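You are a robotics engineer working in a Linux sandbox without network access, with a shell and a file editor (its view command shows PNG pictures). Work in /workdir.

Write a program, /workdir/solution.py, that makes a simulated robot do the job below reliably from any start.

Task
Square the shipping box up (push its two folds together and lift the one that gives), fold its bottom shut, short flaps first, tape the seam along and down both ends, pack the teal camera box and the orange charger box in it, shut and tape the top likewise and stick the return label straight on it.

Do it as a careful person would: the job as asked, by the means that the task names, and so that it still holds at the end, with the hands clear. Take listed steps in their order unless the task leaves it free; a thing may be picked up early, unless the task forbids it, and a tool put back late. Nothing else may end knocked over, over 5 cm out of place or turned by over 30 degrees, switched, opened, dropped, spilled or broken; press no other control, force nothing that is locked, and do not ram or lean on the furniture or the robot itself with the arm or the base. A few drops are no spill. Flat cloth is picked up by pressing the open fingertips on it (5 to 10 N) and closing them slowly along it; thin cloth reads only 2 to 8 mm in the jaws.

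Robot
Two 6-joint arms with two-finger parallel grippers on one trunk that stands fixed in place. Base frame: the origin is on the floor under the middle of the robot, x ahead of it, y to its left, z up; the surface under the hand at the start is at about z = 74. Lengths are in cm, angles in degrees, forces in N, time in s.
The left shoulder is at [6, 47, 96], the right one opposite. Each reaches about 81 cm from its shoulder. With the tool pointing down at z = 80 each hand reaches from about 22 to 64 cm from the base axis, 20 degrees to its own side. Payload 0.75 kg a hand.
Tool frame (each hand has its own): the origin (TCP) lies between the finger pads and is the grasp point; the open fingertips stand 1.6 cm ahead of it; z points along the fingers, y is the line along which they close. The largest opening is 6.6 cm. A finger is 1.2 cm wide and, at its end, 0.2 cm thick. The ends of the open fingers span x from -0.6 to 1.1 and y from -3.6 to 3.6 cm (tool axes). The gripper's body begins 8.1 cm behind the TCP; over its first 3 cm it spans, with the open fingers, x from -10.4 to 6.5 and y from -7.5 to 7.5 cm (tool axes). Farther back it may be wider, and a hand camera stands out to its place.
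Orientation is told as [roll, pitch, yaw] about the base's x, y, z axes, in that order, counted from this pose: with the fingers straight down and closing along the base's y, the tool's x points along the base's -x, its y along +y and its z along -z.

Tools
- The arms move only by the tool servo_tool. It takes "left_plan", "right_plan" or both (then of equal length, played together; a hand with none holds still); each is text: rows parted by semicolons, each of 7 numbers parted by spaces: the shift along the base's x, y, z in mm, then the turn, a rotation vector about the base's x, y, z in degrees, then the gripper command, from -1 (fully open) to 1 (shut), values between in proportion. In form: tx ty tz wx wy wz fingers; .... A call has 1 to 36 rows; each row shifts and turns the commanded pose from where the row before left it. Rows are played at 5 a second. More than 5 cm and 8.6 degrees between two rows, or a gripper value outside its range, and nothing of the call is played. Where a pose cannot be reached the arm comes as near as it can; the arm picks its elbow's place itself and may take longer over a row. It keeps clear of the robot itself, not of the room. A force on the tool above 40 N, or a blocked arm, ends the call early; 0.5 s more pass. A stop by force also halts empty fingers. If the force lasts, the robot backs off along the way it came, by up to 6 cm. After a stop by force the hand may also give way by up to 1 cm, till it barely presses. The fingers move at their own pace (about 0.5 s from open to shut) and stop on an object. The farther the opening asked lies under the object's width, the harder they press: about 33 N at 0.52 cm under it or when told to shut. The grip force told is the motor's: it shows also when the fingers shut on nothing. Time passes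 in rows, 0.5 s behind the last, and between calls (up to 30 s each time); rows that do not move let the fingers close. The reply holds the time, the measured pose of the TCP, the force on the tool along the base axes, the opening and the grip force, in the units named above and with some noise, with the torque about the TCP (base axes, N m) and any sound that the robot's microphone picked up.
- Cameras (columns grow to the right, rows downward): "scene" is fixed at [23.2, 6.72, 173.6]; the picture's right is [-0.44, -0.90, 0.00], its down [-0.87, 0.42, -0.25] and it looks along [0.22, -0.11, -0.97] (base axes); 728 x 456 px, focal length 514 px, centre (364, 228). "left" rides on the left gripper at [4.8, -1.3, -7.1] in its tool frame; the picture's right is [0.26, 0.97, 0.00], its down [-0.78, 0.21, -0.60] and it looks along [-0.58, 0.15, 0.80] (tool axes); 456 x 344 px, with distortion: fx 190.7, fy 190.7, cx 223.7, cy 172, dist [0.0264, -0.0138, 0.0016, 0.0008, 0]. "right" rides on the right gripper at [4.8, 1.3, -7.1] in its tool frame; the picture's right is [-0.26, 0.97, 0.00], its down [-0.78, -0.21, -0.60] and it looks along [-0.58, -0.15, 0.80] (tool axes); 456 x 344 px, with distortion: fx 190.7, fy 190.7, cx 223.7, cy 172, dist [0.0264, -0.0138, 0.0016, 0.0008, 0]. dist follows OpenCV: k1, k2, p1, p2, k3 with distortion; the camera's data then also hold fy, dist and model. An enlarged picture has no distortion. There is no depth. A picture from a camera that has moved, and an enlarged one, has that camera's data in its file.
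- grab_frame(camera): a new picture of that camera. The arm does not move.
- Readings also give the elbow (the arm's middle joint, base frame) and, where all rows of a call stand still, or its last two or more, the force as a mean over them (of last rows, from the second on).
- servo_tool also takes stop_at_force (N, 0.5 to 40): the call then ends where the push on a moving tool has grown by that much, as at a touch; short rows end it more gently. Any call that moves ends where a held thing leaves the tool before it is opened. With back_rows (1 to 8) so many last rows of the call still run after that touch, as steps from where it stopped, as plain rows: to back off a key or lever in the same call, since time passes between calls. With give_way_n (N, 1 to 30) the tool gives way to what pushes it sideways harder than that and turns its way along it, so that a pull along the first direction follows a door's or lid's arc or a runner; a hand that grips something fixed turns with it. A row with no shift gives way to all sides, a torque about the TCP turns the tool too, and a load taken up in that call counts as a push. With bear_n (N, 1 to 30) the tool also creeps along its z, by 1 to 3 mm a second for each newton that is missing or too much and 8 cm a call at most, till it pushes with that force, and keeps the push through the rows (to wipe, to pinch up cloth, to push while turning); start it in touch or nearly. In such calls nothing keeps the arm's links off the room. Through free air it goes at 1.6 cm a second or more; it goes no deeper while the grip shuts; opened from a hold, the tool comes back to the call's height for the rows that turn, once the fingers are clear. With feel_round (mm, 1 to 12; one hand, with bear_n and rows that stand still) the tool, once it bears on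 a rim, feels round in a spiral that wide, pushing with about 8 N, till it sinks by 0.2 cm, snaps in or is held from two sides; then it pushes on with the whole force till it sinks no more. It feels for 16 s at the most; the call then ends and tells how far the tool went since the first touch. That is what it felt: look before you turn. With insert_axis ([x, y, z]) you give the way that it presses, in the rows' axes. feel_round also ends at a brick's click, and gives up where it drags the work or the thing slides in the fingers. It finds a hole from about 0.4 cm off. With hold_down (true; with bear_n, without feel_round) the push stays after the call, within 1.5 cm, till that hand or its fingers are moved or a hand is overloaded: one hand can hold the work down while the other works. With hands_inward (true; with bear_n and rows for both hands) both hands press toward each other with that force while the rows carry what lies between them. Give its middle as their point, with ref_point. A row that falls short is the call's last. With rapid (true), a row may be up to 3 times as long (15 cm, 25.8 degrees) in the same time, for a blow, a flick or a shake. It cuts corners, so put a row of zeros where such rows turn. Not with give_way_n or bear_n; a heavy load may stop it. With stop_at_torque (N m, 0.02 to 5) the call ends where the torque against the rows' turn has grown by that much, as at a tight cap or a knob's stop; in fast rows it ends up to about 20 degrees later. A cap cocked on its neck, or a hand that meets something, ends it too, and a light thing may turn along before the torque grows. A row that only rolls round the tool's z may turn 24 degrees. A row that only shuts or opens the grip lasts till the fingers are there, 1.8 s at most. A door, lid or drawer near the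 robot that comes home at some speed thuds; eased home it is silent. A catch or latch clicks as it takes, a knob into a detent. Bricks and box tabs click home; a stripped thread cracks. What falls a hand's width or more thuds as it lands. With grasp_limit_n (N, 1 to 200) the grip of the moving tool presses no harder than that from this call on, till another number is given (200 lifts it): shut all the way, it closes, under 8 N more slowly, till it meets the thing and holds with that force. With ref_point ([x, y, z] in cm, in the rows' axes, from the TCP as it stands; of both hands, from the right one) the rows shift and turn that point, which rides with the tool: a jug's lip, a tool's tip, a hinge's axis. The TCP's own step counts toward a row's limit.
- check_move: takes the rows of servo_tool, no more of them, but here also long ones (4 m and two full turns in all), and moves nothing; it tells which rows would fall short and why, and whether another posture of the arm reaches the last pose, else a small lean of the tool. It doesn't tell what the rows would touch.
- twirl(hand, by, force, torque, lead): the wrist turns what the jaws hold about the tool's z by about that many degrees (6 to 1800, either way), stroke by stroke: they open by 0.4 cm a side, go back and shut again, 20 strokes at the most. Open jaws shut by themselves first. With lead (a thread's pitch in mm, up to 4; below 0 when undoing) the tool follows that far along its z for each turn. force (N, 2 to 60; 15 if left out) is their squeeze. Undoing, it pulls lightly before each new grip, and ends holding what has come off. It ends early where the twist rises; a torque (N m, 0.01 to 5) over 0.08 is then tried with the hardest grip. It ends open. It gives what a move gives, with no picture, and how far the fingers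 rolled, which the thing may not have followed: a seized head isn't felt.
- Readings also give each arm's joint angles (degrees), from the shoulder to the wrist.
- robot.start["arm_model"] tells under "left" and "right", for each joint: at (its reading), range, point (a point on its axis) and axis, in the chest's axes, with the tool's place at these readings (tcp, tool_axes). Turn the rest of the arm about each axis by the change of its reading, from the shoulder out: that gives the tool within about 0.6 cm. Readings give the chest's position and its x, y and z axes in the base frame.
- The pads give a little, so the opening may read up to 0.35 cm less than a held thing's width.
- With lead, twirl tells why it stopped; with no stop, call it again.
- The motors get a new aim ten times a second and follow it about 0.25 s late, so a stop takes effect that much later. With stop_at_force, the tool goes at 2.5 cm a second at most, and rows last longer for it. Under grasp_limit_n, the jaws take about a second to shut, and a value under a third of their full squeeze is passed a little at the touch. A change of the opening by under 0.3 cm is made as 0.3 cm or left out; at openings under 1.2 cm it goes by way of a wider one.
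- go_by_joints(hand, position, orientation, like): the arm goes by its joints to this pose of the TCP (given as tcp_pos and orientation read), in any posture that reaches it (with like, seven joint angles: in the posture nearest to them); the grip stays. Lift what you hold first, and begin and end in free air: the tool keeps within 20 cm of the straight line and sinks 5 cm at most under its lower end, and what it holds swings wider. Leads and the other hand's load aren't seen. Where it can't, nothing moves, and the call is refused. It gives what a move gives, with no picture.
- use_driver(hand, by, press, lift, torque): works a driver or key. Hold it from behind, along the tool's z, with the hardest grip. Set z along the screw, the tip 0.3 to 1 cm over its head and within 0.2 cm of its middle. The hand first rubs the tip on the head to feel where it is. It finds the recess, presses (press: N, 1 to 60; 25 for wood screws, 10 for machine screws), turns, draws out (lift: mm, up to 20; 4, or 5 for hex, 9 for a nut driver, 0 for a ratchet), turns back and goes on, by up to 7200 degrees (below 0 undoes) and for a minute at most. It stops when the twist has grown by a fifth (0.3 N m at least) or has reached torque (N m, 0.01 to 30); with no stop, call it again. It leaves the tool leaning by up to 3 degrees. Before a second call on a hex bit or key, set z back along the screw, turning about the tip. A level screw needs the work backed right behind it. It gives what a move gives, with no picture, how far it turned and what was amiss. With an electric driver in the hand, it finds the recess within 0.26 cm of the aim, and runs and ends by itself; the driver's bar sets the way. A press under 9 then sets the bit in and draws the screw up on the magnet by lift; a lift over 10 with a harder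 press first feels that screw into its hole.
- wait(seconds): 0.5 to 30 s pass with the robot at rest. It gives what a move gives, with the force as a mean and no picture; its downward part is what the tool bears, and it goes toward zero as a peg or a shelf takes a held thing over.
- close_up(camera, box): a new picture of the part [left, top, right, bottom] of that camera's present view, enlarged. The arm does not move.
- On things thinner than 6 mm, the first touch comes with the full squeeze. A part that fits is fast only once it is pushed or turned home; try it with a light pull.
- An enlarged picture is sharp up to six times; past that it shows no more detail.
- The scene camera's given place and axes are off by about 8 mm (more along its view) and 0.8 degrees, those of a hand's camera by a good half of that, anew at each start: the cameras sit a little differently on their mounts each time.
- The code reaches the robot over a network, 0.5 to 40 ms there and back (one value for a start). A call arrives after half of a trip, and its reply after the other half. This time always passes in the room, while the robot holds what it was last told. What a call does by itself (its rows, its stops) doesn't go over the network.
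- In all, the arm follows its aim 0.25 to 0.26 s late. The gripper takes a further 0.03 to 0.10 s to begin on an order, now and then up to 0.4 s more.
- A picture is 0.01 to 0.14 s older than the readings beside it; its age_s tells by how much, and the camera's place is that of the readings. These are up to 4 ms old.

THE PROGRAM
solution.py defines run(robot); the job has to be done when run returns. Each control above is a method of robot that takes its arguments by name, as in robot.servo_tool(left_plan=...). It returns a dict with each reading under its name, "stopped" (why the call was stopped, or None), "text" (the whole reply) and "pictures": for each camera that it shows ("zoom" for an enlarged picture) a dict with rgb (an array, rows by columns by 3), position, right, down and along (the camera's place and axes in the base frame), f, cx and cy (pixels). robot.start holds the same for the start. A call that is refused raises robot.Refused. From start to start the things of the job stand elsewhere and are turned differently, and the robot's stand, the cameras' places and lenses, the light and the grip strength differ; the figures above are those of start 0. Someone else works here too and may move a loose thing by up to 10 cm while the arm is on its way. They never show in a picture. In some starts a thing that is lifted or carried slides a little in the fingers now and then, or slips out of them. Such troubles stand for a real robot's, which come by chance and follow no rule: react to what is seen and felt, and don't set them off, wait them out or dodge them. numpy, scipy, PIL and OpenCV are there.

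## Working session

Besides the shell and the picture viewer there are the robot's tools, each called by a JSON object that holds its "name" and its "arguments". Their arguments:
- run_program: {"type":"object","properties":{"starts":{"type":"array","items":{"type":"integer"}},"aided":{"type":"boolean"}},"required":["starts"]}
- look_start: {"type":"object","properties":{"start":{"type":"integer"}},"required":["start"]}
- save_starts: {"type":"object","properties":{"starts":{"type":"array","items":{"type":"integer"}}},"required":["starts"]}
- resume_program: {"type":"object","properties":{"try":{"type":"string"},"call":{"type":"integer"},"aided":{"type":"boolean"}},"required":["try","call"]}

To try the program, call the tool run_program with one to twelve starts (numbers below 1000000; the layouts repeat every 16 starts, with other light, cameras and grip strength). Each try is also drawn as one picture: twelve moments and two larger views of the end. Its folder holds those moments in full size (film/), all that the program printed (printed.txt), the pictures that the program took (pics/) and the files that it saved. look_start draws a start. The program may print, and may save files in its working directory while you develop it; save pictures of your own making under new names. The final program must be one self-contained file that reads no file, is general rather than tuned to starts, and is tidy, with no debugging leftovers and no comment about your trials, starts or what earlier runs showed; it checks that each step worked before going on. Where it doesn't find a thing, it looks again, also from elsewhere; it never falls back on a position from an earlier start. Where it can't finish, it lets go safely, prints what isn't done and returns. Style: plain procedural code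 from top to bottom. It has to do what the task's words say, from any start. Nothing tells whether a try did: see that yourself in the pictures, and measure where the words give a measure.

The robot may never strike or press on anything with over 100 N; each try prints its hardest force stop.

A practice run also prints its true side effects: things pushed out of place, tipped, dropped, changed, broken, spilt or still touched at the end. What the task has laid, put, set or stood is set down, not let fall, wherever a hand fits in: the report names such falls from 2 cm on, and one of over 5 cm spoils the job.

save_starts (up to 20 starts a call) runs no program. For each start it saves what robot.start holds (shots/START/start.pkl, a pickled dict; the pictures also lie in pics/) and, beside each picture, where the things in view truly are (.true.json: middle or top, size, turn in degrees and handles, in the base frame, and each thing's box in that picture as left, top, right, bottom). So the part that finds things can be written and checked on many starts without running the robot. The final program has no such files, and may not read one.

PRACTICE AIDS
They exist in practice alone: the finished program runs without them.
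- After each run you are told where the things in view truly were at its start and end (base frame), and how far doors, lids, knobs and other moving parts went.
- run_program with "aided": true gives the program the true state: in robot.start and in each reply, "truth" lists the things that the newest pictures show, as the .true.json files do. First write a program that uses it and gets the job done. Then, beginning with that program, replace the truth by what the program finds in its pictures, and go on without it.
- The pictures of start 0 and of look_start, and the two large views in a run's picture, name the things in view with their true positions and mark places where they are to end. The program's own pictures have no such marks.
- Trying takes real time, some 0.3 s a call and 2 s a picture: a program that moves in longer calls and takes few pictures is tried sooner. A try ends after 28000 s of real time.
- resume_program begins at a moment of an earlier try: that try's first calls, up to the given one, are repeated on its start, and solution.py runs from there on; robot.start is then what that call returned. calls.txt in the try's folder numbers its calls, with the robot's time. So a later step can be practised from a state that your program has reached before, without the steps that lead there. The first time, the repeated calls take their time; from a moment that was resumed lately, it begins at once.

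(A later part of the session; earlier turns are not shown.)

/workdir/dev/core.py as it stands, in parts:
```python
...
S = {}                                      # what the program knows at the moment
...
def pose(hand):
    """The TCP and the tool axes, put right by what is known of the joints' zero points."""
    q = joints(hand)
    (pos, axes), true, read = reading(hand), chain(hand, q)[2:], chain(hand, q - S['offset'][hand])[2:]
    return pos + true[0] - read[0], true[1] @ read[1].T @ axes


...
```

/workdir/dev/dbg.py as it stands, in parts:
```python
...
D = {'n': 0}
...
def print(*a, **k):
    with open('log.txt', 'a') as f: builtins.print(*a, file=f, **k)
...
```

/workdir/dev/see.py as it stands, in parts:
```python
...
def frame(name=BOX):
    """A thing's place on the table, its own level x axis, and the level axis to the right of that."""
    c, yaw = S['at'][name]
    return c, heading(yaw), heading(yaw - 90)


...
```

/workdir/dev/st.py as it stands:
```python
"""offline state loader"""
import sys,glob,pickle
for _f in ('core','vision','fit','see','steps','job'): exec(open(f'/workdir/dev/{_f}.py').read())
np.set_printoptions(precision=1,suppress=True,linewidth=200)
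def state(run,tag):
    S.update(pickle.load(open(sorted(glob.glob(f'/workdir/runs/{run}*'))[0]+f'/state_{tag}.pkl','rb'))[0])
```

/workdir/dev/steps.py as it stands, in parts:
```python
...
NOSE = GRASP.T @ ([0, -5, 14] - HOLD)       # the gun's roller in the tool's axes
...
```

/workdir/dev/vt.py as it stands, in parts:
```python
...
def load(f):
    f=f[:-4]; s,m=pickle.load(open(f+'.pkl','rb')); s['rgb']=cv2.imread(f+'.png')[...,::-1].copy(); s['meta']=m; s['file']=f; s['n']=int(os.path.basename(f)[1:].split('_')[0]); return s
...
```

View /workdir/runs/116_start5/film.png

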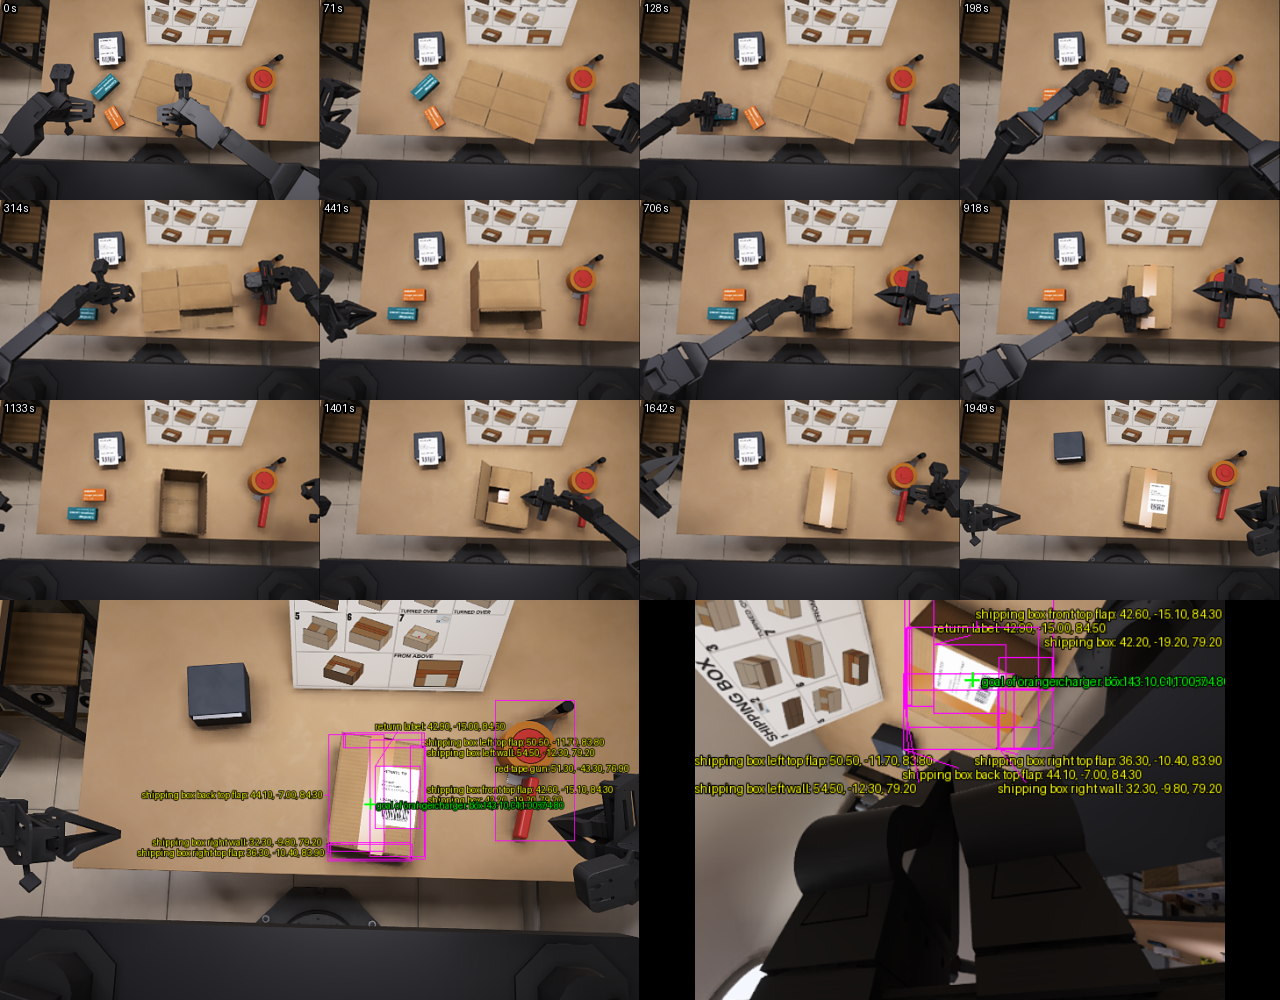

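```bash
cd /workdir; ./s 116_start19 30 150 | tail -22; ./s 116_start2/ 22 150; ./s 116_start24 12 150;  grep -E "tape (True|False)|Trouble" runs/116_start{5,19}/log.txt | cut -c10-120
```

```text
[589] saw sr 43.7 -11.5 175 q=0.27/0.78 w88 f81 90 90 90 | T c=42.6 -18.9 79.2 y175 t90 bF=90 bK=90 bL=90 tF=90 tK=85 tL=90 tR=90 wL=92
[593] saw tape sr 51.0 -45.4 16 q=0.41/1.00  | T 51.1 -44.7 76.9 y16.0 t0
[614] >> heard: snap, rip @ tape/tape_seam/tape_seam:1757
[615] >> heard: snap, rip @ tape/tape_seam/tape_seam:1757
[647] tape False [(5, 2), (12, 0), (1, 0)] grip 20
[648] >> heard: snap @ tape/tape_seam/tape_seam:1757
[687] >> heard: snap @ tape/tape_seam/tape_seam:1757
[698] >> heard: snap @ tape/tape_seam/tape_seam:1757
[711] tape False [(4, 1), (5, 1), (1, 1)] grip 19
[725] saw slr 43.7 -10.4 176 q=0.18/0.99 w88 f90 90 90 90 | T c=42.7 -18.5 79.2 y176 t90 bF=90 tF=90 tK=90 tL=90 tR=90 wL=92
Trouble: the tape has not run all the way
[729] saw slr 43.6 -10.4 177 q=0.18/0.99 w88 f90 90 90 90 | T c=42.7 -18.5 79.2 y176 t90 bF=90 tF=90 tK=90 tL=90 tR=90 wL=92
[741] saw s 43.6 -11.0 176 q=0.21/0.65 w88 f90 90 90 90 | T c=42.7 -18.5 79.2 y176 t90 bF=90 bK=90 bL=90 tF=90 tK=90 tL=90 tR=90 wL=92
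[748] saw sr 43.6 -11.2 176 q=0.20/0.80 w88 f90 90 90 90 | T c=42.7 -18.5 79.2 y176 t90 bF=90 bK=90 bL=90 tF=90 tK=90 tL=90 tR=90 wL=92
[752] saw tape sr 56.6 -44.0 18 q=0.41/1.00  | T 56.7 -43.2 76.9 y17.0 t0
[774] >> heard: snap, rip, snap, rip @ tape/tape_seam/tape_seam:1757
[800] >> heard: snap, rip @ tape/tape_seam/tape_seam:1757
[802] >> heard: snap @ tape/tape_seam/tape_seam:1757
[803] tape False [(5, 2), (12, 0), (4, 2)] grip 20
Trouble: the tape does not take
GAVE UP seal_top
MARK end 853 t=1721
== calls.txt
== cameras.pkl
== data.jsonl
== film
== film.png
== log.txt
== p0002_zs.pkl
== p0002_zs.png
== p0006_zl.pkl
== p0006_zl.png
== p0007_zr.pkl
== p0007_zr.png
== p0010_zl.pkl
== p0010_zl.png
== p0011_zr.pkl
== p0011_zr.png
== p0014_zl.pkl
== p0014_zl.png
== p0015_zr.pkl
== p0015_zr.png
== p0018_zl.pkl
== p0018_zl.png
== p0019_zr.pkl
== p0019_zr.png
== p0022_zl.pkl
== p0022_zl.png
== p0023_zr.pkl
== p0023_zr.png
== p0026_zl.pkl
== p0026_zl.png
== p0027_zr.pkl
== p0027_zr.png
== p0034_zs.pkl
== p0034_zs.png
== p0035_zl.pkl
== p0035_zl.png
== p0036_zs.pkl
== p0036_zs.png
== p0037_zr.pkl
== p0037_zr.png
== p0040_zs.pkl
== p0040_zs.png
== p0041_zl.pkl
== p0041_zl.png
== p0046_zs.pkl
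== p0046_zs.png
== p0047_zl.pkl
== p0047_zl.png
== p0064_zl.pkl
== p0064_zl.png
== p0067_zs.pkl
== p0067_zs.png
== p0068_zl.pkl
== p0068_zl.png
== p0075_zs.pkl
== p0075_zs.png
== p0076_zl.pkl
== p0076_zl.png
== p0094_zs.pkl
== p0094_zs.png
== p0095_zl.pkl
== p0095_zl.png
== p0099_zs.pkl
== p0099_zs.png
== p0100_zl.pkl
== p0100_zl.png
== p0101_zr.pkl
== p0101_zr.png
== p0106_zs.pkl
== p0106_zs.png
== p0136_zs.pkl
== p0136_zs.png
== p0137_zl.pkl
== p0137_zl.png
== p0138_zr.pkl
== p0138_zr.png
== p0143_zs.pkl
== p0143_zs.png
== p0168_zs.pkl
== p0168_zs.png
== p0169_zr.pkl
== p0169_zr.png
== p0215_zs.pkl
== p0215_zs.png
== p0216_zl.pkl
== p0216_zl.png
== p0217_zr.pkl
== p0217_zr.png
== p0222_zs.pkl
== p0222_zs.png
== p0252_zs.pkl
== p0252_zs.png
== p0253_zl.pkl
== p0253_zl.png
== p0254_zr.pkl
== p0254_zr.png
== p0259_zs.pkl
== p0259_zs.png
== p0277_zs.pkl
== p0277_zs.png
== p0278_zl.pkl
== p0278_zl.png
== p0279_zr.pkl
== p0279_zr.png
== p0284_zs.pkl
== p0284_zs.png
== p0313_zs.pkl
== p0313_zs.png
== p0314_zr.pkl
== p0314_zr.png
== p0345_zs.pkl
== p0345_zs.png
== p0346_zl.pkl
== p0346_zl.png
== p0347_zr.pkl
== p0347_zr.png
== p0352_zs.pkl
== p0352_zs.png
== p0382_zs.pkl
== p0382_zs.png
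== p0383_zl.pkl
== p0383_zl.png
== p0384_zr.pkl
== p0384_zr.png
== p0389_zs.pkl
== p0389_zs.png
== pics
== printed.txt
== solution.py
== state_bend_back_flap1.pkl
== state_crack_walls1.pkl
== state_crack_walls2.pkl
== state_drag_flat1.pkl
== state_drag_flat2.pkl
== state_drag_flat3.pkl
== state_drag_flat4.pkl
== state_drag_flat5.pkl
== state_end.pkl
== state_loosen_creases.pkl
== state_make_room.pkl
== state_push_folds1.pkl
== state_push_folds2.pkl
== state_set_aside1.pkl
== state_set_aside2.pkl
== state_square_up.pkl
== state_survey.pkl
== 116_start24
Trouble: the hand met nothing
[247] saw slr 37.4 -4.8 112 q=0.31/0.98 w3 f0 0 -87 0 | T c=38.3 -4.8 74.2 y-68 t0 bK=-87 bR=1
[279] saw sr 37.2 -4.5 107 q=0.32/0.82 w3 f0 0 -87 0 | T c=38.2 -4.4 74.2 y-73 t0 bK=-87 bR=1 wL=2
[283] >> right hand out of reach, approached as far as the arm can: row 5 (row 5: the arm would meet the robot's body; short by 0.5 cm and 0.0 degrees
[285] >> right hand out of reach, approached as far as the arm can: row 1 (row 1: the arm would meet the robot's body; short by 0.3 cm and 0.0 degrees
[287] >> right hand out of reach, approached as far as the arm can: row 1 (row 1: the arm would meet the robot's body; short by 0.3 cm and 0.0 degrees
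[289] >> right hand out of reach, approached as far as the arm can: row 1 (row 1: the arm would meet the robot's body; short by 0.3 cm and 0.0 degrees
[291] >> right hand out of reach, approached as far as the arm can: row 1 (row 1: the arm would meet the robot's body; short by 0.4 cm and 0.0 degrees
[294] >> right hand out of reach, approached as far as the arm can: row 1 (row 1: the arm would meet the robot's body; short by 0.3 cm and 0.0 degrees
Trouble: the hand met nothing
GAVE UP loosen_creases
MARK end 299 t=478
start5/log.txt:[408] tape False [(5, 0), (6, 1), (2, 1)] grip 33
start5/log.txt:Trouble: the tape does not take
start5/log.txt:[519] tape True [(3, 0), (10, 0), (2, 1)] grip 33
start5/log.txt:[768] tape False [(5, 2), (11, 0), (3, 2)] grip 33
start5/log.txt:[801] tape False [(4, 1), (11, 0), (3, 2)] grip 33
start5/log.txt:Trouble: the tape has not run all the way
start5/log.txt:[883] tape True [(3, 0), (11, 0), (3, 2)] grip 33
start19/log.txt:[403] tape True [(3, 0), (11, 0), (2, 1)] grip 20
start19/log.txt:[647] tape False [(5, 2), (12, 0), (1, 0)] grip 20
start19/log.txt:[711] tape False [(4, 1), (5, 1), (1, 1)] grip 19
start19/log.txt:Trouble: the tape has not run all the way
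start19/log.txt:[803] tape False [(5, 2), (12, 0), (4, 2)] grip 20
start19/log.txt:Trouble: the tape does not takecat: /workdir/runs/116_start2/calls.txt/log.txt: Not a directory
cat: /workdir/runs/116_start2/calls.txt/printed.txt: Not a directory
cat: /workdir/runs/116_start2/cameras.pkl/log.txt: Not a directory
cat: /workdir/runs/116_start2/cameras.pkl/printed.txt: Not a directory
cat: /workdir/runs/116_start2/data.jsonl/log.txt: Not a directory
cat: /workdir/runs/116_start2/data.jsonl/printed.txt: Not a directory
cat: /workdir/runs/116_start2/film/log.txt: No such file or directory
cat: /workdir/runs/116_start2/film/printed.txt: No such file or directory
cat: /workdir/runs/116_start2/film.png/log.txt: Not a directory
cat: /workdir/runs/116_start2/film.png/printed.txt: Not a directory
cat: /workdir/runs/116_start2/log.txt/log.txt: Not a directory
cat: /workdir/runs/116_start2/log.txt/printed.txt: Not a directory
cat: /workdir/runs/116_start2/p0002_zs.pkl/log.txt: Not a directory
cat: /workdir/runs/116_start2/p0002_zs.pkl/printed.txt: Not a directory
cat: /workdir/runs/116_start2/p0002_zs.png/log.txt: Not a directory
cat: /workdir/runs/116_start2/p0002_zs.png/printed.txt: Not a directory
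cat: /workdir/runs/116_start2/p0006_zl.pkl/log.txt: Not a directory
cat: /workdir/runs/116_start2/p0006_zl.pkl/printed.txt: Not a directory
cat: /workdir/runs/116_start2/p0006_zl.png/log.txt: Not a directory
cat: /workdir/runs/116_start2/p0006_zl.png/printed.txt: Not a directory
cat: /workdir/runs/116_start2/p0007_zr.pkl/log.txt: Not a directory
cat: /workdir/runs/116_start2/p0007_zr.pkl/printed.txt: Not a directory
cat: /workdir/runs/116_start2/p0007_zr.png/log.txt: Not a directory
cat: /workdir/runs/116_start2/p0007_zr.png/printed.txt: Not a directory
cat: /workdir/runs/116_start2/p0010_zl.pkl/log.txt: Not a directory
cat: /workdir/runs/116_start2/p0010_zl.pkl/printed.txt: Not a directory
cat: /workdir/runs/116_start2/p0010_zl.png/log.txt: Not a directory
cat: /workdir/runs/116_start2/p0010_zl.png/printed.txt: Not a directory
cat: /workdir/runs/116_start2/p0011_zr.pkl/log.txt: Not a directory
cat: /workdir/runs/116_start2/p0011_zr.pkl/printed.txt: Not a directory
cat: /workdir/runs/116_start2/p0011_zr.png/log.txt: Not a directory
cat: /workdir/runs/116_start2/p0011_zr.png/printed.txt: Not a directory
cat: /workdir/runs/116_start2/p0014_zl.pkl/log.txt: Not a directory
cat: /workdir/runs/116_start2/p0014_zl.pkl/printed.txt: Not a directory
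cat: /workdir/runs/116_start2/p0014_zl.png/log.txt: Not a directory
cat: /workdir/runs/116_start2/p0014_zl.png/printed.txt: Not a directory
cat: /workdir/runs/116_start2/p0015_zr.pkl/log.txt: Not a directory
cat: /workdir/runs/116_start2/p0015_zr.pkl/printed.txt: Not a directory
cat: /workdir/runs/116_start2/p0015_zr.png/log.txt: Not a directory
cat: /workdir/runs/116_start2/p0015_zr.png/printed.txt: Not a directory
cat: /workdir/runs/116_start2/p0018_zl.pkl/log.txt: Not a directory
cat: /workdir/runs/116_start2/p0018_zl.pkl/printed.txt: Not a directory
cat: /workdir/runs/116_start2/p0018_zl.png/log.txt: Not a directory
cat: /workdir/runs/116_start2/p0018_zl.png/printed.txt: Not a directory
cat: /workdir/runs/116_start2/p0019_zr.pkl/log.txt: Not a directory
cat: /workdir/runs/116_start2/p0019_zr.pkl/printed.txt: Not a directory
cat: /workdir/runs/116_start2/p0019_zr.png/log.txt: Not a directory
cat: /workdir/runs/116_start2/p0019_zr.png/printed.txt: Not a directory
cat: /workdir/runs/116_start2/p0022_zl.pkl/log.txt: Not a directory
cat: /workdir/runs/116_start2/p0022_zl.pkl/printed.txt: Not a directory
cat: /workdir/runs/116_start2/p0022_zl.png/log.txt: Not a directory
cat: /workdir/runs/116_start2/p0022_zl.png/printed.txt: Not a directory
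cat: /workdir/runs/116_start2/p0023_zr.pkl/log.txt: Not a directory
cat: /workdir/runs/116_start2/p0023_zr.pkl/printed.txt: Not a directory
cat: /workdir/runs/116_start2/p0023_zr.png/log.txt: Not a directory
cat: /workdir/runs/116_start2/p0023_zr.png/printed.txt: Not a directory
cat: /workdir/runs/116_start2/p0026_zl.pkl/log.txt: Not a directory
cat: /workdir/runs/116_start2/p0026_zl.pkl/printed.txt: Not a directory
cat: /workdir/runs/116_start2/p0026_zl.png/log.txt: Not a directory
cat: /workdir/runs/116_start2/p0026_zl.png/printed.txt: Not a directory
cat: /workdir/runs/116_start2/p0027_zr.pkl/log.txt: Not a directory
cat: /workdir/runs/116_start2/p0027_zr.pkl/printed.txt: Not a directory
cat: /workdir/runs/116_start2/p0027_zr.png/log.txt: Not a directory
cat: /workdir/runs/116_start2/p0027_zr.png/printed.txt: Not a directory
cat: /workdir/runs/116_start2/p0034_zs.pkl/log.txt: Not a directory
cat: /workdir/runs/116_start2/p0034_zs.pkl/printed.txt: Not a directory
cat: /workdir/runs/116_start2/p0034_zs.png/log.txt: Not a directory
cat: /workdir/runs/116_start2/p0034_zs.png/printed.txt: Not a directory
cat: /workdir/runs/116_start2/p0035_zl.pkl/log.txt: Not a directory
cat: /workdir/runs/116_start2/p0035_zl.pkl/printed.txt: Not a directory
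cat: /workdir/runs/116_start2/p0035_zl.png/log.txt: Not a directory
cat: /workdir/runs/116_start2/p0035_zl.png/printed.txt: Not a directory
cat: /workdir/runs/116_start2/p0036_zs.pkl/log.txt: Not a directory
cat: /workdir/runs/116_start2/p0036_zs.pkl/printed.txt: Not a directory
cat: /workdir/runs/116_start2/p0036_zs.png/log.txt: Not a directory
cat: /workdir/runs/116_start2/p0036_zs.png/printed.txt: Not a directory
cat: /workdir/runs/116_start2/p0037_zr.pkl/log.txt: Not a directory
cat: /workdir/runs/116_start2/p0037_zr.pkl/printed.txt: Not a directory
cat: /workdir/runs/116_start2/p0037_zr.png/log.txt: Not a directory
cat: /workdir/runs/116_start2/p0037_zr.png/printed.txt: Not a directory
cat: /workdir/runs/116_start2/p0040_zs.pkl/log.txt: Not a directory
cat: /workdir/runs/116_start2/p0040_zs.pkl/printed.txt: Not a directory
cat: /workdir/runs/116_start2/p0040_zs.png/log.txt: Not a directory
cat: /workdir/runs/116_start2/p0040_zs.png/printed.txt: Not a directory
cat: /workdir/runs/116_start2/p0041_zl.pkl/log.txt: Not a directory
cat: /workdir/runs/116_start2/p0041_zl.pkl/printed.txt: Not a directory
cat: /workdir/runs/116_start2/p0041_zl.png/log.txt: Not a directory
cat: /workdir/runs/116_start2/p0041_zl.png/printed.txt: Not a directory
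cat: /workdir/runs/116_start2/p0046_zs.pkl/log.txt: Not a directory
cat: /workdir/runs/116_start2/p0046_zs.pkl/printed.txt: Not a directory
cat: /workdir/runs/116_start2/p0046_zs.png/log.txt: Not a directory
cat: /workdir/runs/116_start2/p0046_zs.png/printed.txt: Not a directory
cat: /workdir/runs/116_start2/p0047_zl.pkl/log.txt: Not a directory
cat: /workdir/runs/116_start2/p0047_zl.pkl/printed.txt: Not a directory
cat: /workdir/runs/116_start2/p0047_zl.png/log.txt: Not a directory
cat: /workdir/runs/116_start2/p0047_zl.png/printed.txt: Not a directory
cat: /workdir/runs/116_start2/p0064_zl.pkl/log.txt: Not a directory
cat: /workdir/runs/116_start2/p0064_zl.pkl/printed.txt: Not a directory
cat: /workdir/runs/116_start2/p0064_zl.png/log.txt: Not a directory
cat: /workdir/runs/116_start2/p0064_zl.png/printed.txt: Not a directory
cat: /workdir/runs/116_start2/p0067_zs.pkl/log.txt: Not a directory
cat: /workdir/runs/116_start2/p0067_zs.pkl/printed.txt: Not a directory
cat: /workdir/runs/116_start2/p0067_zs.png/log.txt: Not a directory
cat: /workdir/runs/116_start2/p0067_zs.png/printed.txt: Not a directory
cat: /workdir/runs/116_start2/p0068_zl.pkl/log.txt: Not a directory
cat: /workdir/runs/116_start2/p0068_zl.pkl/printed.txt: Not a directory
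cat: /workdir/runs/116_start2/p0068_zl.png/log.txt: Not a directory
cat: /workdir/runs/116_start2/p0068_zl.png/printed.txt: Not a directory
cat: /workdir/runs/116_start2/p0075_zs.pkl/log.txt: Not a directory
cat: /workdir/runs/116_start2/p0075_zs.pkl/printed.txt: Not a directory
cat: /workdir/runs/116_start2/p0075_zs.png/log.txt: Not a directory
cat: /workdir/runs/116_start2/p0075_zs.png/printed.txt: Not a directory
cat: /workdir/runs/116_start2/p0076_zl.pkl/log.txt: Not a directory
cat: /workdir/runs/116_start2/p0076_zl.pkl/printed.txt: Not a directory
cat: /workdir/runs/116_start2/p0076_zl.png/log.txt: Not a directory
cat: /workdir/runs/116_start2/p0076_zl.png/printed.txt: Not a directory
cat: /workdir/runs/116_start2/p0094_zs.pkl/log.txt: Not a directory
cat: /workdir/runs/116_start2/p0094_zs.pkl/printed.txt: Not a directory
cat: /workdir/runs/116_start2/p0094_zs.png/log.txt: Not a directory
cat: /workdir/runs/116_start2/p0094_zs.png/printed.txt: Not a directory
cat: /workdir/runs/116_start2/p0095_zl.pkl/log.txt: Not a directory
cat: /workdir/runs/116_start2/p0095_zl.pkl/printed.txt: Not a directory
cat: /workdir/runs/116_start2/p0095_zl.png/log.txt: Not a directory
cat: /workdir/runs/116_start2/p0095_zl.png/printed.txt: Not a directory
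cat: /workdir/runs/116_start2/p0099_zs.pkl/log.txt: Not a directory
cat: /workdir/runs/116_start2/p0099_zs.pkl/printed.txt: Not a directory
cat: /workdir/runs/116_start2/p0099_zs.png/log.txt: Not a directory
cat: /workdir/runs/116_start2/p0099_zs.png/printed.txt: Not a directory
cat: /workdir/runs/116_start2/p0100_zl.pkl/log.txt: Not a directory
cat: /workdir/runs/116_start2/p0100_zl.pkl/printed.txt: Not a directory
cat: /workdir/runs/116_start2/p0100_zl.png/log.txt: Not a directory
cat: /workdir/runs/116_start2/p0100_zl.png/printed.txt: Not a directory
cat: /workdir/runs/116_start2/p0101_zr.pkl/log.txt: Not a directory
cat: /workdir/runs/116_start2/p0101_zr.pkl/printed.txt: Not a directory
cat: /workdir/runs/116_start2/p0101_zr.png/log.txt: Not a directory
cat: /workdir/runs/116_start2/p0101_zr.png/printed.txt: Not a directory
cat: /workdir/runs/116_start2/p0106_zs.pkl/log.txt: Not a directory
cat: /workdir/runs/116_start2/p0106_zs.pkl/printed.txt: Not a directory
cat: /workdir/runs/116_start2/p0106_zs.png/log.txt: Not a directory
cat: /workdir/runs/116_start2/p0106_zs.png/printed.txt: Not a directory
cat: /workdir/runs/116_start2/p0136_zs.pkl/log.txt: Not a directory
cat: /workdir/runs/116_start2/p0136_zs.pkl/printed.txt: Not a directory
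cat: /workdir/runs/116_start2/p0136_zs.png/log.txt: Not a directory
cat: /workdir/runs/116_start2/p0136_zs.png/printed.txt: Not a directory
cat: /workdir/runs/116_start2/p0137_zl.pkl/log.txt: Not a directory
cat: /workdir/runs/116_start2/p0137_zl.pkl/printed.txt: Not a directory
cat: /workdir/runs/116_start2/p0137_zl.png/log.txt: Not a directory
cat: /workdir/runs/116_start2/p0137_zl.png/printed.txt: Not a directory
cat: /workdir/runs/116_start2/p0138_zr.pkl/log.txt: Not a directory
cat: /workdir/runs/116_start2/p0138_zr.pkl/printed.txt: Not a directory
cat: /workdir/runs/116_start2/p0138_zr.png/log.txt: Not a directory
cat: /workdir/runs/116_start2/p0138_zr.png/printed.txt: Not a directory
cat: /workdir/runs/116_start2/p0143_zs.pkl/log.txt: Not a directory
cat: /workdir/runs/116_start2/p0143_zs.pkl/printed.txt: Not a directory
cat: /workdir/runs/116_start2/p0143_zs.png/log.txt: Not a directory
cat: /workdir/runs/116_start2/p0143_zs.png/printed.txt: Not a directory
cat: /workdir/runs/116_start2/p0168_zs.pkl/log.txt: Not a directory
cat: /workdir/runs/116_start2/p0168_zs.pkl/printed.txt: Not a directory
cat: /workdir/runs/116_start2/p0168_zs.png/log.txt: Not a directory
cat: /workdir/runs/116_start2/p0168_zs.png/printed.txt: Not a directory
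cat: /workdir/runs/116_start2/p0169_zr.pkl/log.txt: Not a directory
cat: /workdir/runs/116_start2/p0169_zr.pkl/printed.txt: Not a directory
cat: /workdir/runs/116_start2/p0169_zr.png/log.txt: Not a directory
cat: /workdir/runs/116_start2/p0169_zr.png/printed.txt: Not a directory
cat: /workdir/runs/116_start2/p0215_zs.pkl/log.txt: Not a directory
cat: /workdir/runs/116_start2/p0215_zs.pkl/printed.txt: Not a directory
cat: /workdir/runs/116_start2/p0215_zs.png/log.txt: Not a directory
cat: /workdir/runs/116_start2/p0215_zs.png/printed.txt: Not a directory
cat: /workdir/runs/116_start2/p0216_zl.pkl/log.txt: Not a directory
cat: /workdir/runs/116_start2/p0216_zl.pkl/printed.txt: Not a directory
cat: /workdir/runs/116_start2/p0216_zl.png/log.txt: Not a directory
cat: /workdir/runs/116_start2/p0216_zl.png/printed.txt: Not a directory
cat: /workdir/runs/116_start2/p0217_zr.pkl/log.txt: Not a directory
cat: /workdir/runs/116_start2/p0217_zr.pkl/printed.txt: Not a directory
cat: /workdir/runs/116_start2/p0217_zr.png/log.txt: Not a directory
cat: /workdir/runs/116_start2/p0217_zr.png/printed.txt: Not a directory
cat: /workdir/runs/116_start2/p0222_zs.pkl/log.txt: Not a directory
cat: /workdir/runs/116_start2/p0222_zs.pkl/printed.txt: Not a directory
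cat: /workdir/runs/116_start2/p0222_zs.png/log.txt: Not a directory
cat: /workdir/runs/116_start2/p0222_zs.png/printed.txt: Not a directory
cat: /workdir/runs/116_start2/p0252_zs.pkl/log.txt: Not a directory
cat: /workdir/runs/116_start2/p0252_zs.pkl/printed.txt: Not a directory
cat: /workdir/runs/116_start2/p0252_zs.png/log.txt: Not a directory
cat: /workdir/runs/116_start2/p0252_zs.png/printed.txt: Not a directory
cat: /workdir/runs/116_start2/p0253_zl.pkl/log.txt: Not a directory
cat: /workdir/runs/116_start2/p0253_zl.pkl/printed.txt: Not a directory
cat: /workdir/runs/116_start2/p0253_zl.png/log.txt: Not a directory
cat: /workdir/runs/116_start2/p0253_zl.png/printed.txt: Not a directory
cat: /workdir/runs/116_start2/p0254_zr.pkl/log.txt: Not a directory
cat: /workdir/runs/116_start2/p0254_zr.pkl/printed.txt: Not a directory
cat: /workdir/runs/116_start2/p0254_zr.png/log.txt: Not a directory
cat: /workdir/runs/116_start2/p0254_zr.png/printed.txt: Not a directory
cat: /workdir/runs/116_start2/p0259_zs.pkl/log.txt: Not a directory
cat: /workdir/runs/116_start2/p0259_zs.pkl/printed.txt: Not a directory
cat: /workdir/runs/116_start2/p0259_zs.png/log.txt: Not a directory
cat: /workdir/runs/116_start2/p0259_zs.png/printed.txt: Not a directory
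cat: /workdir/runs/116_start2/p0277_zs.pkl/log.txt: Not a directory
cat: /workdir/runs/116_start2/p0277_zs.pkl/printed.txt: Not a directory
cat: /workdir/runs/116_start2/p0277_zs.png/log.txt: Not a directory
cat: /workdir/runs/116_start2/p0277_zs.png/printed.txt: Not a directory
cat: /workdir/runs/116_start2/p0278_zl.pkl/log.txt: Not a directory
cat: /workdir/runs/116_start2/p0278_zl.pkl/printed.txt: Not a directory
cat: /workdir/runs/116_start2/p0278_zl.png/log.txt: Not a directory
cat: /workdir/runs/116_start2/p0278_zl.png/printed.txt: Not a directory
cat: /workdir/runs/116_start2/p0279_zr.pkl/log.txt: Not a directory
cat: /workdir/runs/116_start2/p0279_zr.pkl/printed.txt: Not a directory
cat: /workdir/runs/116_start2/p0279_zr.png/log.txt: Not a directory
cat: /workdir/runs/116_start2/p0279_zr.png/printed.txt: Not a directory
cat: /workdir/runs/116_start2/p0284_zs.pkl/log.txt: Not a directory
cat: /workdir/runs/116_start2/p0284_zs.pkl/printed.txt: Not a directory
cat: /workdir/runs/116_start2/p0284_zs.png/log.txt: Not a directory
cat: /workdir/runs/116_start2/p0284_zs.png/printed.txt: Not a directory
cat: /workdir/runs/116_start2/p0313_zs.pkl/log.txt: Not a directory
cat: /workdir/runs/116_start2/p0313_zs.pkl/printed.txt: Not a directory
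cat: /workdir/runs/116_start2/p0313_zs.png/log.txt: Not a directory
cat: /workdir/runs/116_start2/p0313_zs.png/printed.txt: Not a directory
cat: /workdir/runs/116_start2/p0314_zr.pkl/log.txt: Not a directory
cat: /workdir/runs/116_start2/p0314_zr.pkl/printed.txt: Not a directory
cat: /workdir/runs/116_start2/p0314_zr.png/log.txt: Not a directory
cat: /workdir/runs/116_start2/p0314_zr.png/printed.txt: Not a directory
cat: /workdir/runs/116_start2/p0345_zs.pkl/log.txt: Not a directory
cat: /workdir/runs/116_start2/p0345_zs.pkl/printed.txt: Not a directory
cat: /workdir/runs/116_start2/p0345_zs.png/log.txt: Not a directory
cat: /workdir/runs/116_start2/p0345_zs.png/printed.txt: Not a directory
cat: /workdir/runs/116_start2/p0346_zl.pkl/log.txt: Not a directory
cat: /workdir/runs/116_start2/p0346_zl.pkl/printed.txt: Not a directory
cat: /workdir/runs/116_start2/p0346_zl.png/log.txt: Not a directory
cat: /workdir/runs/116_start2/p0346_zl.png/printed.txt: Not a directory
cat: /workdir/runs/116_start2/p0347_zr.pkl/log.txt: Not a directory
cat: /workdir/runs/116_start2/p0347_zr.pkl/printed.txt: Not a directory
cat: /workdir/runs/116_start2/p0347_zr.png/log.txt: Not a directory
cat: /workdir/runs/116_start2/p0347_zr.png/printed.txt: Not a directory
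cat: /workdir/runs/116_start2/p0352_zs.pkl/log.txt: Not a directory
cat: /workdir/runs/116_start2/p0352_zs.pkl/printed.txt: Not a directory
cat: /workdir/runs/116_start2/p0352_zs.png/log.txt: Not a directory
cat: /workdir/runs/116_start2/p0352_zs.png/printed.txt: Not a directory
cat: /workdir/runs/116_start2/p0382_zs.pkl/log.txt: Not a directory
cat: /workdir/runs/116_start2/p0382_zs.pkl/printed.txt: Not a directory
cat: /workdir/runs/116_start2/p0382_zs.png/log.txt: Not a directory
cat: /workdir/runs/116_start2/p0382_zs.png/printed.txt: Not a directory
cat: /workdir/runs/116_start2/p0383_zl.pkl/log.txt: Not a directory
cat: /workdir/runs/116_start2/p0383_zl.pkl/printed.txt: Not a directory
cat: /workdir/runs/116_start2/p0383_zl.png/log.txt: Not a directory
cat: /workdir/runs/116_start2/p0383_zl.png/printed.txt: Not a directory
cat: /workdir/runs/116_start2/p0384_zr.pkl/log.txt: Not a directory
cat: /workdir/runs/116_start2/p0384_zr.pkl/printed.txt: Not a directory
cat: /workdir/runs/116_start2/p0384_zr.png/log.txt: Not a directory
cat: /workdir/runs/116_start2/p0384_zr.png/printed.txt: Not a directory
cat: /workdir/runs/116_start2/p0389_zs.pkl/log.txt: Not a directory
cat: /workdir/runs/116_start2/p0389_zs.pkl/printed.txt: Not a directory
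cat: /workdir/runs/116_start2/p0389_zs.png/log.txt: Not a directory
cat: /workdir/runs/116_start2/p0389_zs.png/printed.txt: Not a directory
cat: /workdir/runs/116_start2/pics/log.txt: No such file or directory
cat: /workdir/runs/116_start2/pics/printed.txt: No such file or directory
cat: /workdir/runs/116_start2/printed.txt/log.txt: Not a directory
cat: /workdir/runs/116_start2/printed.txt/printed.txt: Not a directory
cat: /workdir/runs/116_start2/solution.py/log.txt: Not a directory
cat: /workdir/runs/116_start2/solution.py/printed.txt: Not a directory
cat: /workdir/runs/116_start2/state_bend_back_flap1.pkl/log.txt: Not a directory
cat: /workdir/runs/116_start2/state_bend_back_flap1.pkl/printed.txt: Not a directory
cat: /workdir/runs/116_start2/state_crack_walls1.pkl/log.txt: Not a directory
cat: /workdir/runs/116_start2/state_crack_walls1.pkl/printed.txt: Not a directory
cat: /workdir/runs/116_start2/state_crack_walls2.pkl/log.txt: Not a directory
cat: /workdir/runs/116_start2/state_crack_walls2.pkl/printed.txt: Not a directory
cat: /workdir/runs/116_start2/state_drag_flat1.pkl/log.txt: Not a directory
cat: /workdir/runs/116_start2/state_drag_flat1.pkl/printed.txt: Not a directory
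cat: /workdir/runs/116_start2/state_drag_flat2.pkl/log.txt: Not a directory
cat: /workdir/runs/116_start2/state_drag_flat2.pkl/printed.txt: Not a directory
cat: /workdir/runs/116_start2/state_drag_flat3.pkl/log.txt: Not a directory
cat: /workdir/runs/116_start2/state_drag_flat3.pkl/printed.txt: Not a directory
cat: /workdir/runs/116_start2/state_drag_flat4.pkl/log.txt: Not a directory
cat: /workdir/runs/116_start2/state_drag_flat4.pkl/printed.txt: Not a directory
cat: /workdir/runs/116_start2/state_drag_flat5.pkl/log.txt: Not a directory
cat: /workdir/runs/116_start2/state_drag_flat5.pkl/printed.txt: Not a directory
cat: /workdir/runs/116_start2/state_end.pkl/log.txt: Not a directory
cat: /workdir/runs/116_start2/state_end.pkl/printed.txt: Not a directory
cat: /workdir/runs/116_start2/state_loosen_creases.pkl/log.txt: Not a directory
cat: /workdir/runs/116_start2/state_loosen_creases.pkl/printed.txt: Not a directory
cat: /workdir/runs/116_start2/state_make_room.pkl/log.txt: Not a directory
cat: /workdir/runs/116_start2/state_make_room.pkl/printed.txt: Not a directory
cat: /workdir/runs/116_start2/state_push_folds1.pkl/log.txt: Not a directory
cat: /workdir/runs/116_start2/state_push_folds1.pkl/printed.txt: Not a directory
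cat: /workdir/runs/116_start2/state_push_folds2.pkl/log.txt: Not a directory
cat: /workdir/runs/116_start2/state_push_folds2.pkl/printed.txt: Not a directory
cat: /workdir/runs/116_start2/state_set_aside1.pkl/log.txt: Not a directory
cat: /workdir/runs/116_start2/state_set_aside1.pkl/printed.txt: Not a directory
cat: /workdir/runs/116_start2/state_set_aside2.pkl/log.txt: Not a directory
cat: /workdir/runs/116_start2/state_set_aside2.pkl/printed.txt: Not a directory
cat: /workdir/runs/116_start2/state_square_up.pkl/log.txt: Not a directory
cat: /workdir/runs/116_start2/state_square_up.pkl/printed.txt: Not a directory
cat: /workdir/runs/116_start2/state_survey.pkl/log.txt: Not a directory
cat: /workdir/runs/116_start2/state_survey.pkl/printed.txt: Not a directory
```

```bash
cd /workdir; n=$(python3 -c "
import pickle;print(pickle.load(open('runs/116_start13/state_shut_bottom1.pkl','rb'))[1]['n'])"); ./t 116_start13 $((n+10)) $((n+36)) lr | grep -v "ready" | cut -c1-230
```

```text
384 shut_bottom:1308 |L p=36.8 3.0 93.5 e=-0.1 -0.1 0.0 F=-3 0 4 w=0.24 |R p=42.0 -18.9 97.1 e=0.3 -0.2 -0.3 F=8 8 4 w=0.22  ||41.4 -19.6 87.1 y-7 t90 bF=6 bK=-76 bL=89 bR=94 tK=2 wL=90
385 shut_bottom:1307 |L p=36.5 -1.9 97.9 e=0.0 -0.2 0.4 F=-8 13 -2 w=0.25 |R p=41.9 -19.1 97.1 e=0.2 -0.3 -0.4 F=7 6 4 w=0.24  ||41.4 -19.7 87.1 y-7 t89 bF=7 bK=-8 bL=89 bR=94 wL=89
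386 shut_bottom:1308 |L p=37.0 0.9 96.6 e=0.2 -0.2 0.1 F=7 -11 1 w=0.24  ||41.4 -19.8 87.1 y-8 t90 bF=6 bK=-37 bL=89 bR=94 tF=2 wL=89
387 shut_bottom:1312 |L p=36.1 5.3 101.6 e=0.3 0.0 -0.3 F=7 -10 -2 w=4.48  ||41.4 -19.8 87.1 y-8 t90 bF=6 bK=-38 bL=89 bR=94 tF=2 wL=89
392 push_long_flap:1313 |L p=41.7 3.6 97.0 e=0.3 -0.1 0.3 F=-4 2 -2 w=0.0  
393 push_long_flap:1313 |L p=41.5 0.1 99.1 e=0.5 0.1 -0.2 F=-4 5 -2 w=0.0 |R p=41.9 -19.3 97.1 e=0.2 -0.5 -0.4 F=2 2 4 w=0.24  ||41.4 -19.8 87.1 y-8 t88 bF=8 bK=-17 bL=89 bR=94 wL=89
394 push_long_flap:1313 |L p=36.9 -6.7 93.8 e=0.1 -0.1 0.1 F=1 -0 13 w=0.0  ||41.3 -20.0 87.1 y-8 t90 bF=6 bK=90 bL=90 bR=94 tF=3 wL=92
395 shut_bottom:1312 |R p=38.5 -18.0 103.3 e=0.0 -0.2 -0.4 F=2 1 -5 w=4.54  ||41.3 -20.0 87.1 y-8 t90 bF=10 bK=90 bL=90 bR=94 tF=3 wL=92
402 push_long_flap:1313 |R p=38.7 -20.5 99.4 e=-0.1 -0.1 0.3 F=-6 -2 0 w=0.0  
403 push_long_flap:1313 |R p=39.7 -17.1 97.6 e=0.0 -0.2 0.2 F=-7 -6 0 w=0.0  ||41.6 -17.7 87.1 y-8 t91 bF=19 bK=90 bL=90 bR=94 tK=16 wL=92
404 push_long_flap:1313 |R p=41.4 -16.0 95.0 e=0.1 0.2 1.4 F=-5 -2 22 w=0.0  ||42.2 -17.0 87.1 y-6 t91 bF=50 bK=90 bL=90 bR=94 tF=-2 tK=18 wL=92
405 hold_seam:1314 |L p=36.7 -10.6 93.3 e=0.3 0.2 -0.4 F=2 -2 6 w=0.0  ||42.5 -15.3 87.1 y-2 t90 bF=25 bK=78 bL=92 bR=94 tF=-2 tK=8 wL=90
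407 hold_seam:1314 |L p=36.6 -7.0 93.3 e=0.2 0.3 -0.4 F=1 -2 7 w=0.0  ||41.8 -12.4 89.0 y-1 t99 bF=25 bK=82 bL=104 bR=94 tK=13 wL=88
409 hold_seam:1314 |L p=36.6 -3.4 93.4 e=0.7 0.3 -0.3 F=1 -1 7 w=0.0  ||41.9 -9.4 91.3 y-1 t110 bF=25 bK=86 bL=115 bR=94 tK=10 wL=88
```

```bash
cd /workdir; sed -i 's|^for d in /workdir/runs/\$1\*; do|P="/workdir/runs/$1*"; [ -d /workdir/runs/$1 ] \&\& P=/workdir/runs/${1%/}; for d in $P; do|' s; sed -i 's|^for d in /workdir/runs/\$1\*; do|P="/workdir/runs/$1*"; [ -d /workdir/runs/$1 ] \&\& P=/workdir/runs/${1%/}; for d in $P; do|' l
cat > tt <<'E'
#!/usr/bin/env python3
"""tt RUN k : roller trace of the k-th tape_seam, in the box's axes (s, lateral, z)"""
import sys,json
exec(open('/workdir/dev/st.py').read())
d=sorted(glob.glob(f'/workdir/runs/{sys.argv[1]}*'))[0]; st,D=pickle.load(open(d+f'/state_tape_seam{sys.argv[2]}.pkl','rb')); S.update(st)
c,m,v=frame(); rim=S['box']['rim']+.2; B=np.array([m,v,Z]); f=lambda v,n=1:' '.join(f'{x:.{n}f}' for x in v); lo,hi=(list(map(int,sys.argv[3:]))+[0,99][len(sys.argv)-3:])
w0=None; lastx=''
for l in open(d+'/data.jsonl'):
    j=json.loads(l)
    if j['n']<=D['n']: continue
    if 'tape_seam' not in j['by']: break
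    r=S['now']=j['r']; pos,axes=pose('right'); gp,ga=map(np.array,j['goal']['right']); w0=w0 or r['right_width']
    if not lo<=j['n']-D['n']<=hi: continue
    T={t['name']:t for t in r.get('truth',[])}; t=T.get('shipping box'); x=f"{f(t['centre'])} y{t['yaw']:.0f} t{t['tilt']}" if t else ''
    g=T.get('red tape gun'); G=f(B@(np.array(g['centre'])-c-rim*Z)) if g else ''
    print(j['n']-D['n'],'goal',f(B@(gp+ga@NOSE-c-rim*Z)),'|at',f(B@(pos+axes@NOSE-c-rim*Z)),'|F',f(B@r['right_contact_force'],0),'tz %.2f'%(axes.T@r['right_wrist_torque'])[2],'w',r['right_width'],'|G',G,r.get('heard') or '',x if x!=lastx else ''); lastx=x
E
chmod +x tt; ls runs/116_start5/state_tape_seam*; ./tt 116_start5 1
```

```text
runs/116_start5/state_tape_seam1.pkl
runs/116_start5/state_tape_seam2.pkl
runs/116_start5/state_tape_seam3.pkl
runs/116_start5/state_tape_seam4.pkl
runs/116_start5/state_tape_seam5.pkl
runs/116_start5/state_tape_seam6.pkl
1 goal -14.8 -0.0 -3.7 |at -14.6 0.4 -2.3 |F 14 -6 -4 tz 0.10 w 2.16 |G -16.3 0.5 12.3  
2 goal -14.3 -0.0 -3.7 |at -14.3 0.3 -3.3 |F -17 6 -5 tz 0.12 w 2.16 |G -16.2 0.4 11.3  
3 goal -13.2 -0.1 -3.7 |at -13.2 -0.1 -3.6 |F -18 7 -6 tz 0.10 w 2.16 |G -15.2 0.1 10.9  
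4 goal -12.7 -0.1 -3.7 |at -12.4 -0.1 -3.6 |F -20 7 -6 tz -0.54 w 2.16 |G -14.7 0.2 10.9 rip 
5 goal -11.6 -0.0 -5.2 |at -11.7 0.1 -4.2 |F -5 1 -1 tz -0.76 w 2.18 |G -14.5 0.2 10.3 rip 
6 goal -11.2 -0.1 -3.0 |at -11.6 0.1 -2.9 |F -9 2 -11 tz -0.73 w 2.18 |G -14.6 0.3 11.6 rip 
7 goal -10.8 -0.1 -1.2 |at -11.4 -0.1 -1.1 |F -9 2 -11 tz -0.79 w 2.21 |G -14.7 0.3 13.4 rip 
8 goal -10.5 -0.1 0.2 |at -10.7 -0.0 1.0 |F -15 4 -5 tz -0.60 w 2.21 |G -14.4 0.3 15.4 rip 
9 goal -12.7 -0.1 0.4 |at -11.6 0.3 1.1 |F -7 2 -7 tz 0.17 w 2.16 |G -14.2 0.6 15.5  
10 goal -8.1 -0.2 3.6 |at -8.1 -0.0 3.9 |F -16 7 -4 tz 0.14 w 2.16 |G -10.1 0.3 18.4  
11 goal -8.1 -0.2 2.0 |at -7.8 -0.2 2.0 |F -2 0 4 tz 0.10 w 2.16 |G -9.9 0.3 16.5 rip 
12 goal -5.3 -0.1 2.0 |at -5.8 -0.1 2.0 |F -11 4 1 tz -0.10 w 2.16 |G -7.6 0.3 16.5 rip 
13 goal -5.3 -0.1 2.0 |at -5.6 -0.1 2.0 |F -9 3 -0 tz 0.04 w 2.16 |G -7.4 0.3 16.5  
14 goal -2.0 0.0 2.0 |at -2.0 -0.1 1.6 |F -11 6 -2 tz 0.04 w 2.16 |G -2.7 0.4 16.2 rip, rip 
15 goal 2.0 0.1 2.0 |at 2.4 -0.1 1.6 |F -10 4 -3 tz 0.04 w 2.16 |G 3.6 0.4 16.1 rip 
16 goal 6.0 0.1 2.0 |at 6.9 -0.1 1.5 |F -8 5 -4 tz -0.06 w 2.16 |G 10.8 0.5 15.6  
17 goal 9.5 0.2 2.0 |at 10.3 -0.2 1.4 |F -7 5 -4 tz -0.30 w 2.16 |G 17.4 0.4 14.1 snap, rip 
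18 goal 10.1 0.3 2.0 |at 10.7 -0.0 1.4 |F -7 7 -3 tz -0.21 w 2.16 |G 17.9 0.5 14.1  
19 goal 10.7 0.3 2.0 |at 11.6 -0.0 1.4 |F -6 6 -4 tz -0.17 w 2.16 |G 18.6 0.5 14.1  
20 goal 11.3 0.3 2.0 |at 13.0 -0.1 0.6 |F -5 7 -6 tz 0.25 w 2.16 |G 19.5 0.6 13.5  
21 goal 13.2 0.4 -1.5 |at 13.3 0.5 -0.5 |F 4 -6 -2 tz 0.41 w 2.16 |G 21.5 0.8 11.5  
22 goal 12.7 0.1 -1.8 |at 12.6 0.6 -0.4 |F 4 0 -0 tz 0.87 w 2.21 |G 21.0 0.7 11.2  
23 goal 11.8 -0.2 -0.9 |at 12.1 0.2 -0.3 |F 0 9 -7 tz 0.91 w 2.23 |G 21.0 0.3 10.7  
24 goal 11.0 -0.2 0.1 |at 11.6 0.0 0.4 |F 0 8 -8 tz 1.10 w 2.28 |G 21.0 0.2 10.7 rip 
25 goal 10.3 -0.3 -0.6 |at 10.9 0.0 -0.4 |F 6 1 2 tz 1.14 w 2.38 |G 20.9 0.3 9.1  
26 goal 10.1 -0.3 -2.0 |at 10.9 0.2 -1.7 |F 5 1 4 tz 1.11 w 2.38 |G 21.0 0.3 7.6 rip 
27 goal 10.1 -0.4 -2.5 |at 10.3 0.1 -1.7 |F 2 4 -13 tz 0.92 w 2.42 |G 19.7 0.4 8.3  
28 goal 9.8 -0.4 -2.7 |at 10.0 0.0 -1.8 |F 4 2 -14 tz 0.96 w 2.42 |G 18.6 0.4 8.8  
29 goal 9.7 -0.4 -3.0 |at 9.9 -0.0 -1.9 |F 4 2 -12 tz 0.94 w 2.42 |G 17.6 0.3 9.4 snap 
30 goal 14.5 -0.4 5.0 |at 14.4 -0.4 6.0 |F -2 3 -11 tz 0.28 w 2.42 |G 17.8 0.0 19.2  
31 goal -14.8 -0.0 -3.7 |at -13.7 0.6 0.0 |F 8 -5 9 tz 0.95 w 2.81 |G -13.5 -0.2 14.0  
32 goal -14.3 -0.0 -3.7 |at -13.5 0.6 0.1 |F -12 3 11 tz 0.84 w 2.83 |G -13.2 -0.3 14.0  
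33 goal -13.2 -0.3 -3.7 |at -12.3 0.4 0.1 |F -10 3 12 tz 0.80 w 2.81 |G -12.1 -0.5 14.0  
34 goal -12.7 -0.5 -3.7 |at -9.5 0.7 -0.6 |F -11 4 9 tz 0.77 w 2.81 |G -10.4 -0.0 13.3  
35 goal -11.4 -0.9 -3.7 |at -8.3 0.2 -0.9 |F -7 6 5 tz 0.65 w 2.81 |G -9.9 -0.4 12.9  
36 goal -10.1 -1.0 -3.7 |at -7.6 -0.1 -1.1 |F -6 3 4 tz 0.38 w 2.81 |G -9.7 -0.6 12.6  
37 goal -8.9 -1.0 -3.5 |at -6.4 -0.3 -1.2 |F 8 -3 -0 tz 0.30 w 2.74 |G -9.5 -0.7 12.4  
38 goal -7.6 -0.9 -3.3 |at -5.4 -0.2 -1.1 |F 7 -3 -1 tz 0.22 w 2.62 |G -9.6 -0.4 12.3  
39 goal -14.3 -0.7 -3.7 |at -12.4 0.7 0.0 |F 10 -2 9 tz 1.21 w 2.69 |G -12.8 -0.3 14.2  
40 goal -14.3 -1.4 -3.7 |at -12.3 0.1 0.1 |F -10 6 11 tz 1.05 w 2.69 |G -12.7 -0.9 14.3  
41 goal -13.2 -2.1 -3.7 |at -12.0 -0.8 0.3 |F -10 6 13 tz 0.80 w 2.69 |G -12.1 -1.9 14.5  
42 goal -12.7 -2.4 -3.7 |at -9.7 -1.2 -0.2 |F -10 5 11 tz 0.77 w 2.69 |G -10.9 -2.2 13.9  
43 goal -11.4 -2.5 -3.7 |at -8.7 -1.4 -0.4 |F -6 2 9 tz 0.58 w 2.69 |G -10.5 -2.2 13.6  
44 goal -10.1 -2.5 -3.7 |at -7.7 -1.7 -0.7 |F 2 -1 4 tz 0.38 w 2.69 |G -10.1 -2.3 13.2  
45 goal -8.9 -2.4 -3.5 |at -6.4 -1.6 -1.1 |F 11 -5 -1 tz 0.29 w 2.69 |G -9.7 -2.0 12.6  
46 goal -7.6 -2.3 -3.3 |at -5.5 -1.6 -1.0 |F 8 -4 -0 tz 0.22 w 2.59 |G -9.7 -1.9 12.5  
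47 goal -14.3 -2.2 -3.7 |at -12.2 -0.7 -0.0 |F 11 -3 9 tz 1.31 w 2.69 |G -12.9 -1.8 14.3  
48 goal -14.3 1.4 -3.7 |at -13.4 2.0 0.1 |F 10 -6 8 tz 0.90 w 2.69 |G -13.6 1.1 14.3  
49 goal -13.2 1.1 -3.7 |at -12.6 1.8 0.2 |F -12 4 11 tz 0.56 w 2.69 |G -12.5 0.8 14.5  
50 goal -12.7 0.9 -3.7 |at -9.6 2.2 -0.3 |F -12 7 9 tz 0.68 w 2.69 |G -10.8 1.3 13.8  
51 goal -11.4 0.5 -3.7 |at -8.2 1.7 -0.7 |F -7 5 5 tz 0.57 w 2.69 |G -10.3 0.9 13.3  
52 goal -10.1 0.3 -3.7 |at -7.4 1.3 -1.0 |F -5 3 3 tz 0.42 w 2.69 |G -10.0 0.7 13.0  
53 goal -8.9 0.3 -3.5 |at -6.5 1.1 -1.1 |F -3 1 2 tz 0.22 w 2.64 |G -9.8 0.7 12.8  
54 goal -7.6 0.4 -3.3 |at -5.4 1.1 -1.0 |F 5 -3 -1 tz 0.24 w 2.54 |G -9.9 0.9 12.6  
55 goal -14.3 0.7 -3.7 |at -12.6 2.0 -0.0 |F 11 -3 8 tz 1.00 w 2.64 |G -13.0 1.0 14.4  
56 goal -14.3 -0.0 -3.7 |at -12.5 1.3 -0.0 |F -10 7 10 tz 0.93 w 2.64 |G -13.0 0.3 14.4  
57 goal -13.2 -0.7 -3.7 |at -12.2 0.5 0.2 |F -10 7 10 tz 0.67 w 2.64 |G -12.2 -0.6 14.6  
58 goal -12.7 -0.9 -3.7 |at -9.7 0.4 -0.3 |F -11 5 8 tz 0.66 w 2.64 |G -11.0 -0.6 14.0  
59 goal -11.4 -1.1 -3.7 |at -8.7 0.1 -0.6 |F -7 4 6 tz 0.52 w 2.64 |G -10.6 -0.6 13.7  
60 goal -10.1 -1.2 -3.7 |at -7.4 -0.2 -0.9 |F -5 3 4 tz 0.41 w 2.64 |G -10.0 -0.9 13.2  
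61 goal -8.9 -1.1 -3.5 |at -6.5 -0.4 -1.0 |F 1 -1 1 tz 0.17 w 2.62 |G -9.9 -0.8 13.0  
62 goal -7.6 -1.0 -3.3 |at -5.4 -0.3 -1.1 |F 2 -2 1 tz 0.18 w 2.54 |G -9.9 -0.5 12.6  
63 goal -14.3 -0.7 -3.7 |at -12.5 0.6 -0.1 |F 9 -2 8 tz 1.07 w 2.64 |G -13.0 -0.4 14.4  
```

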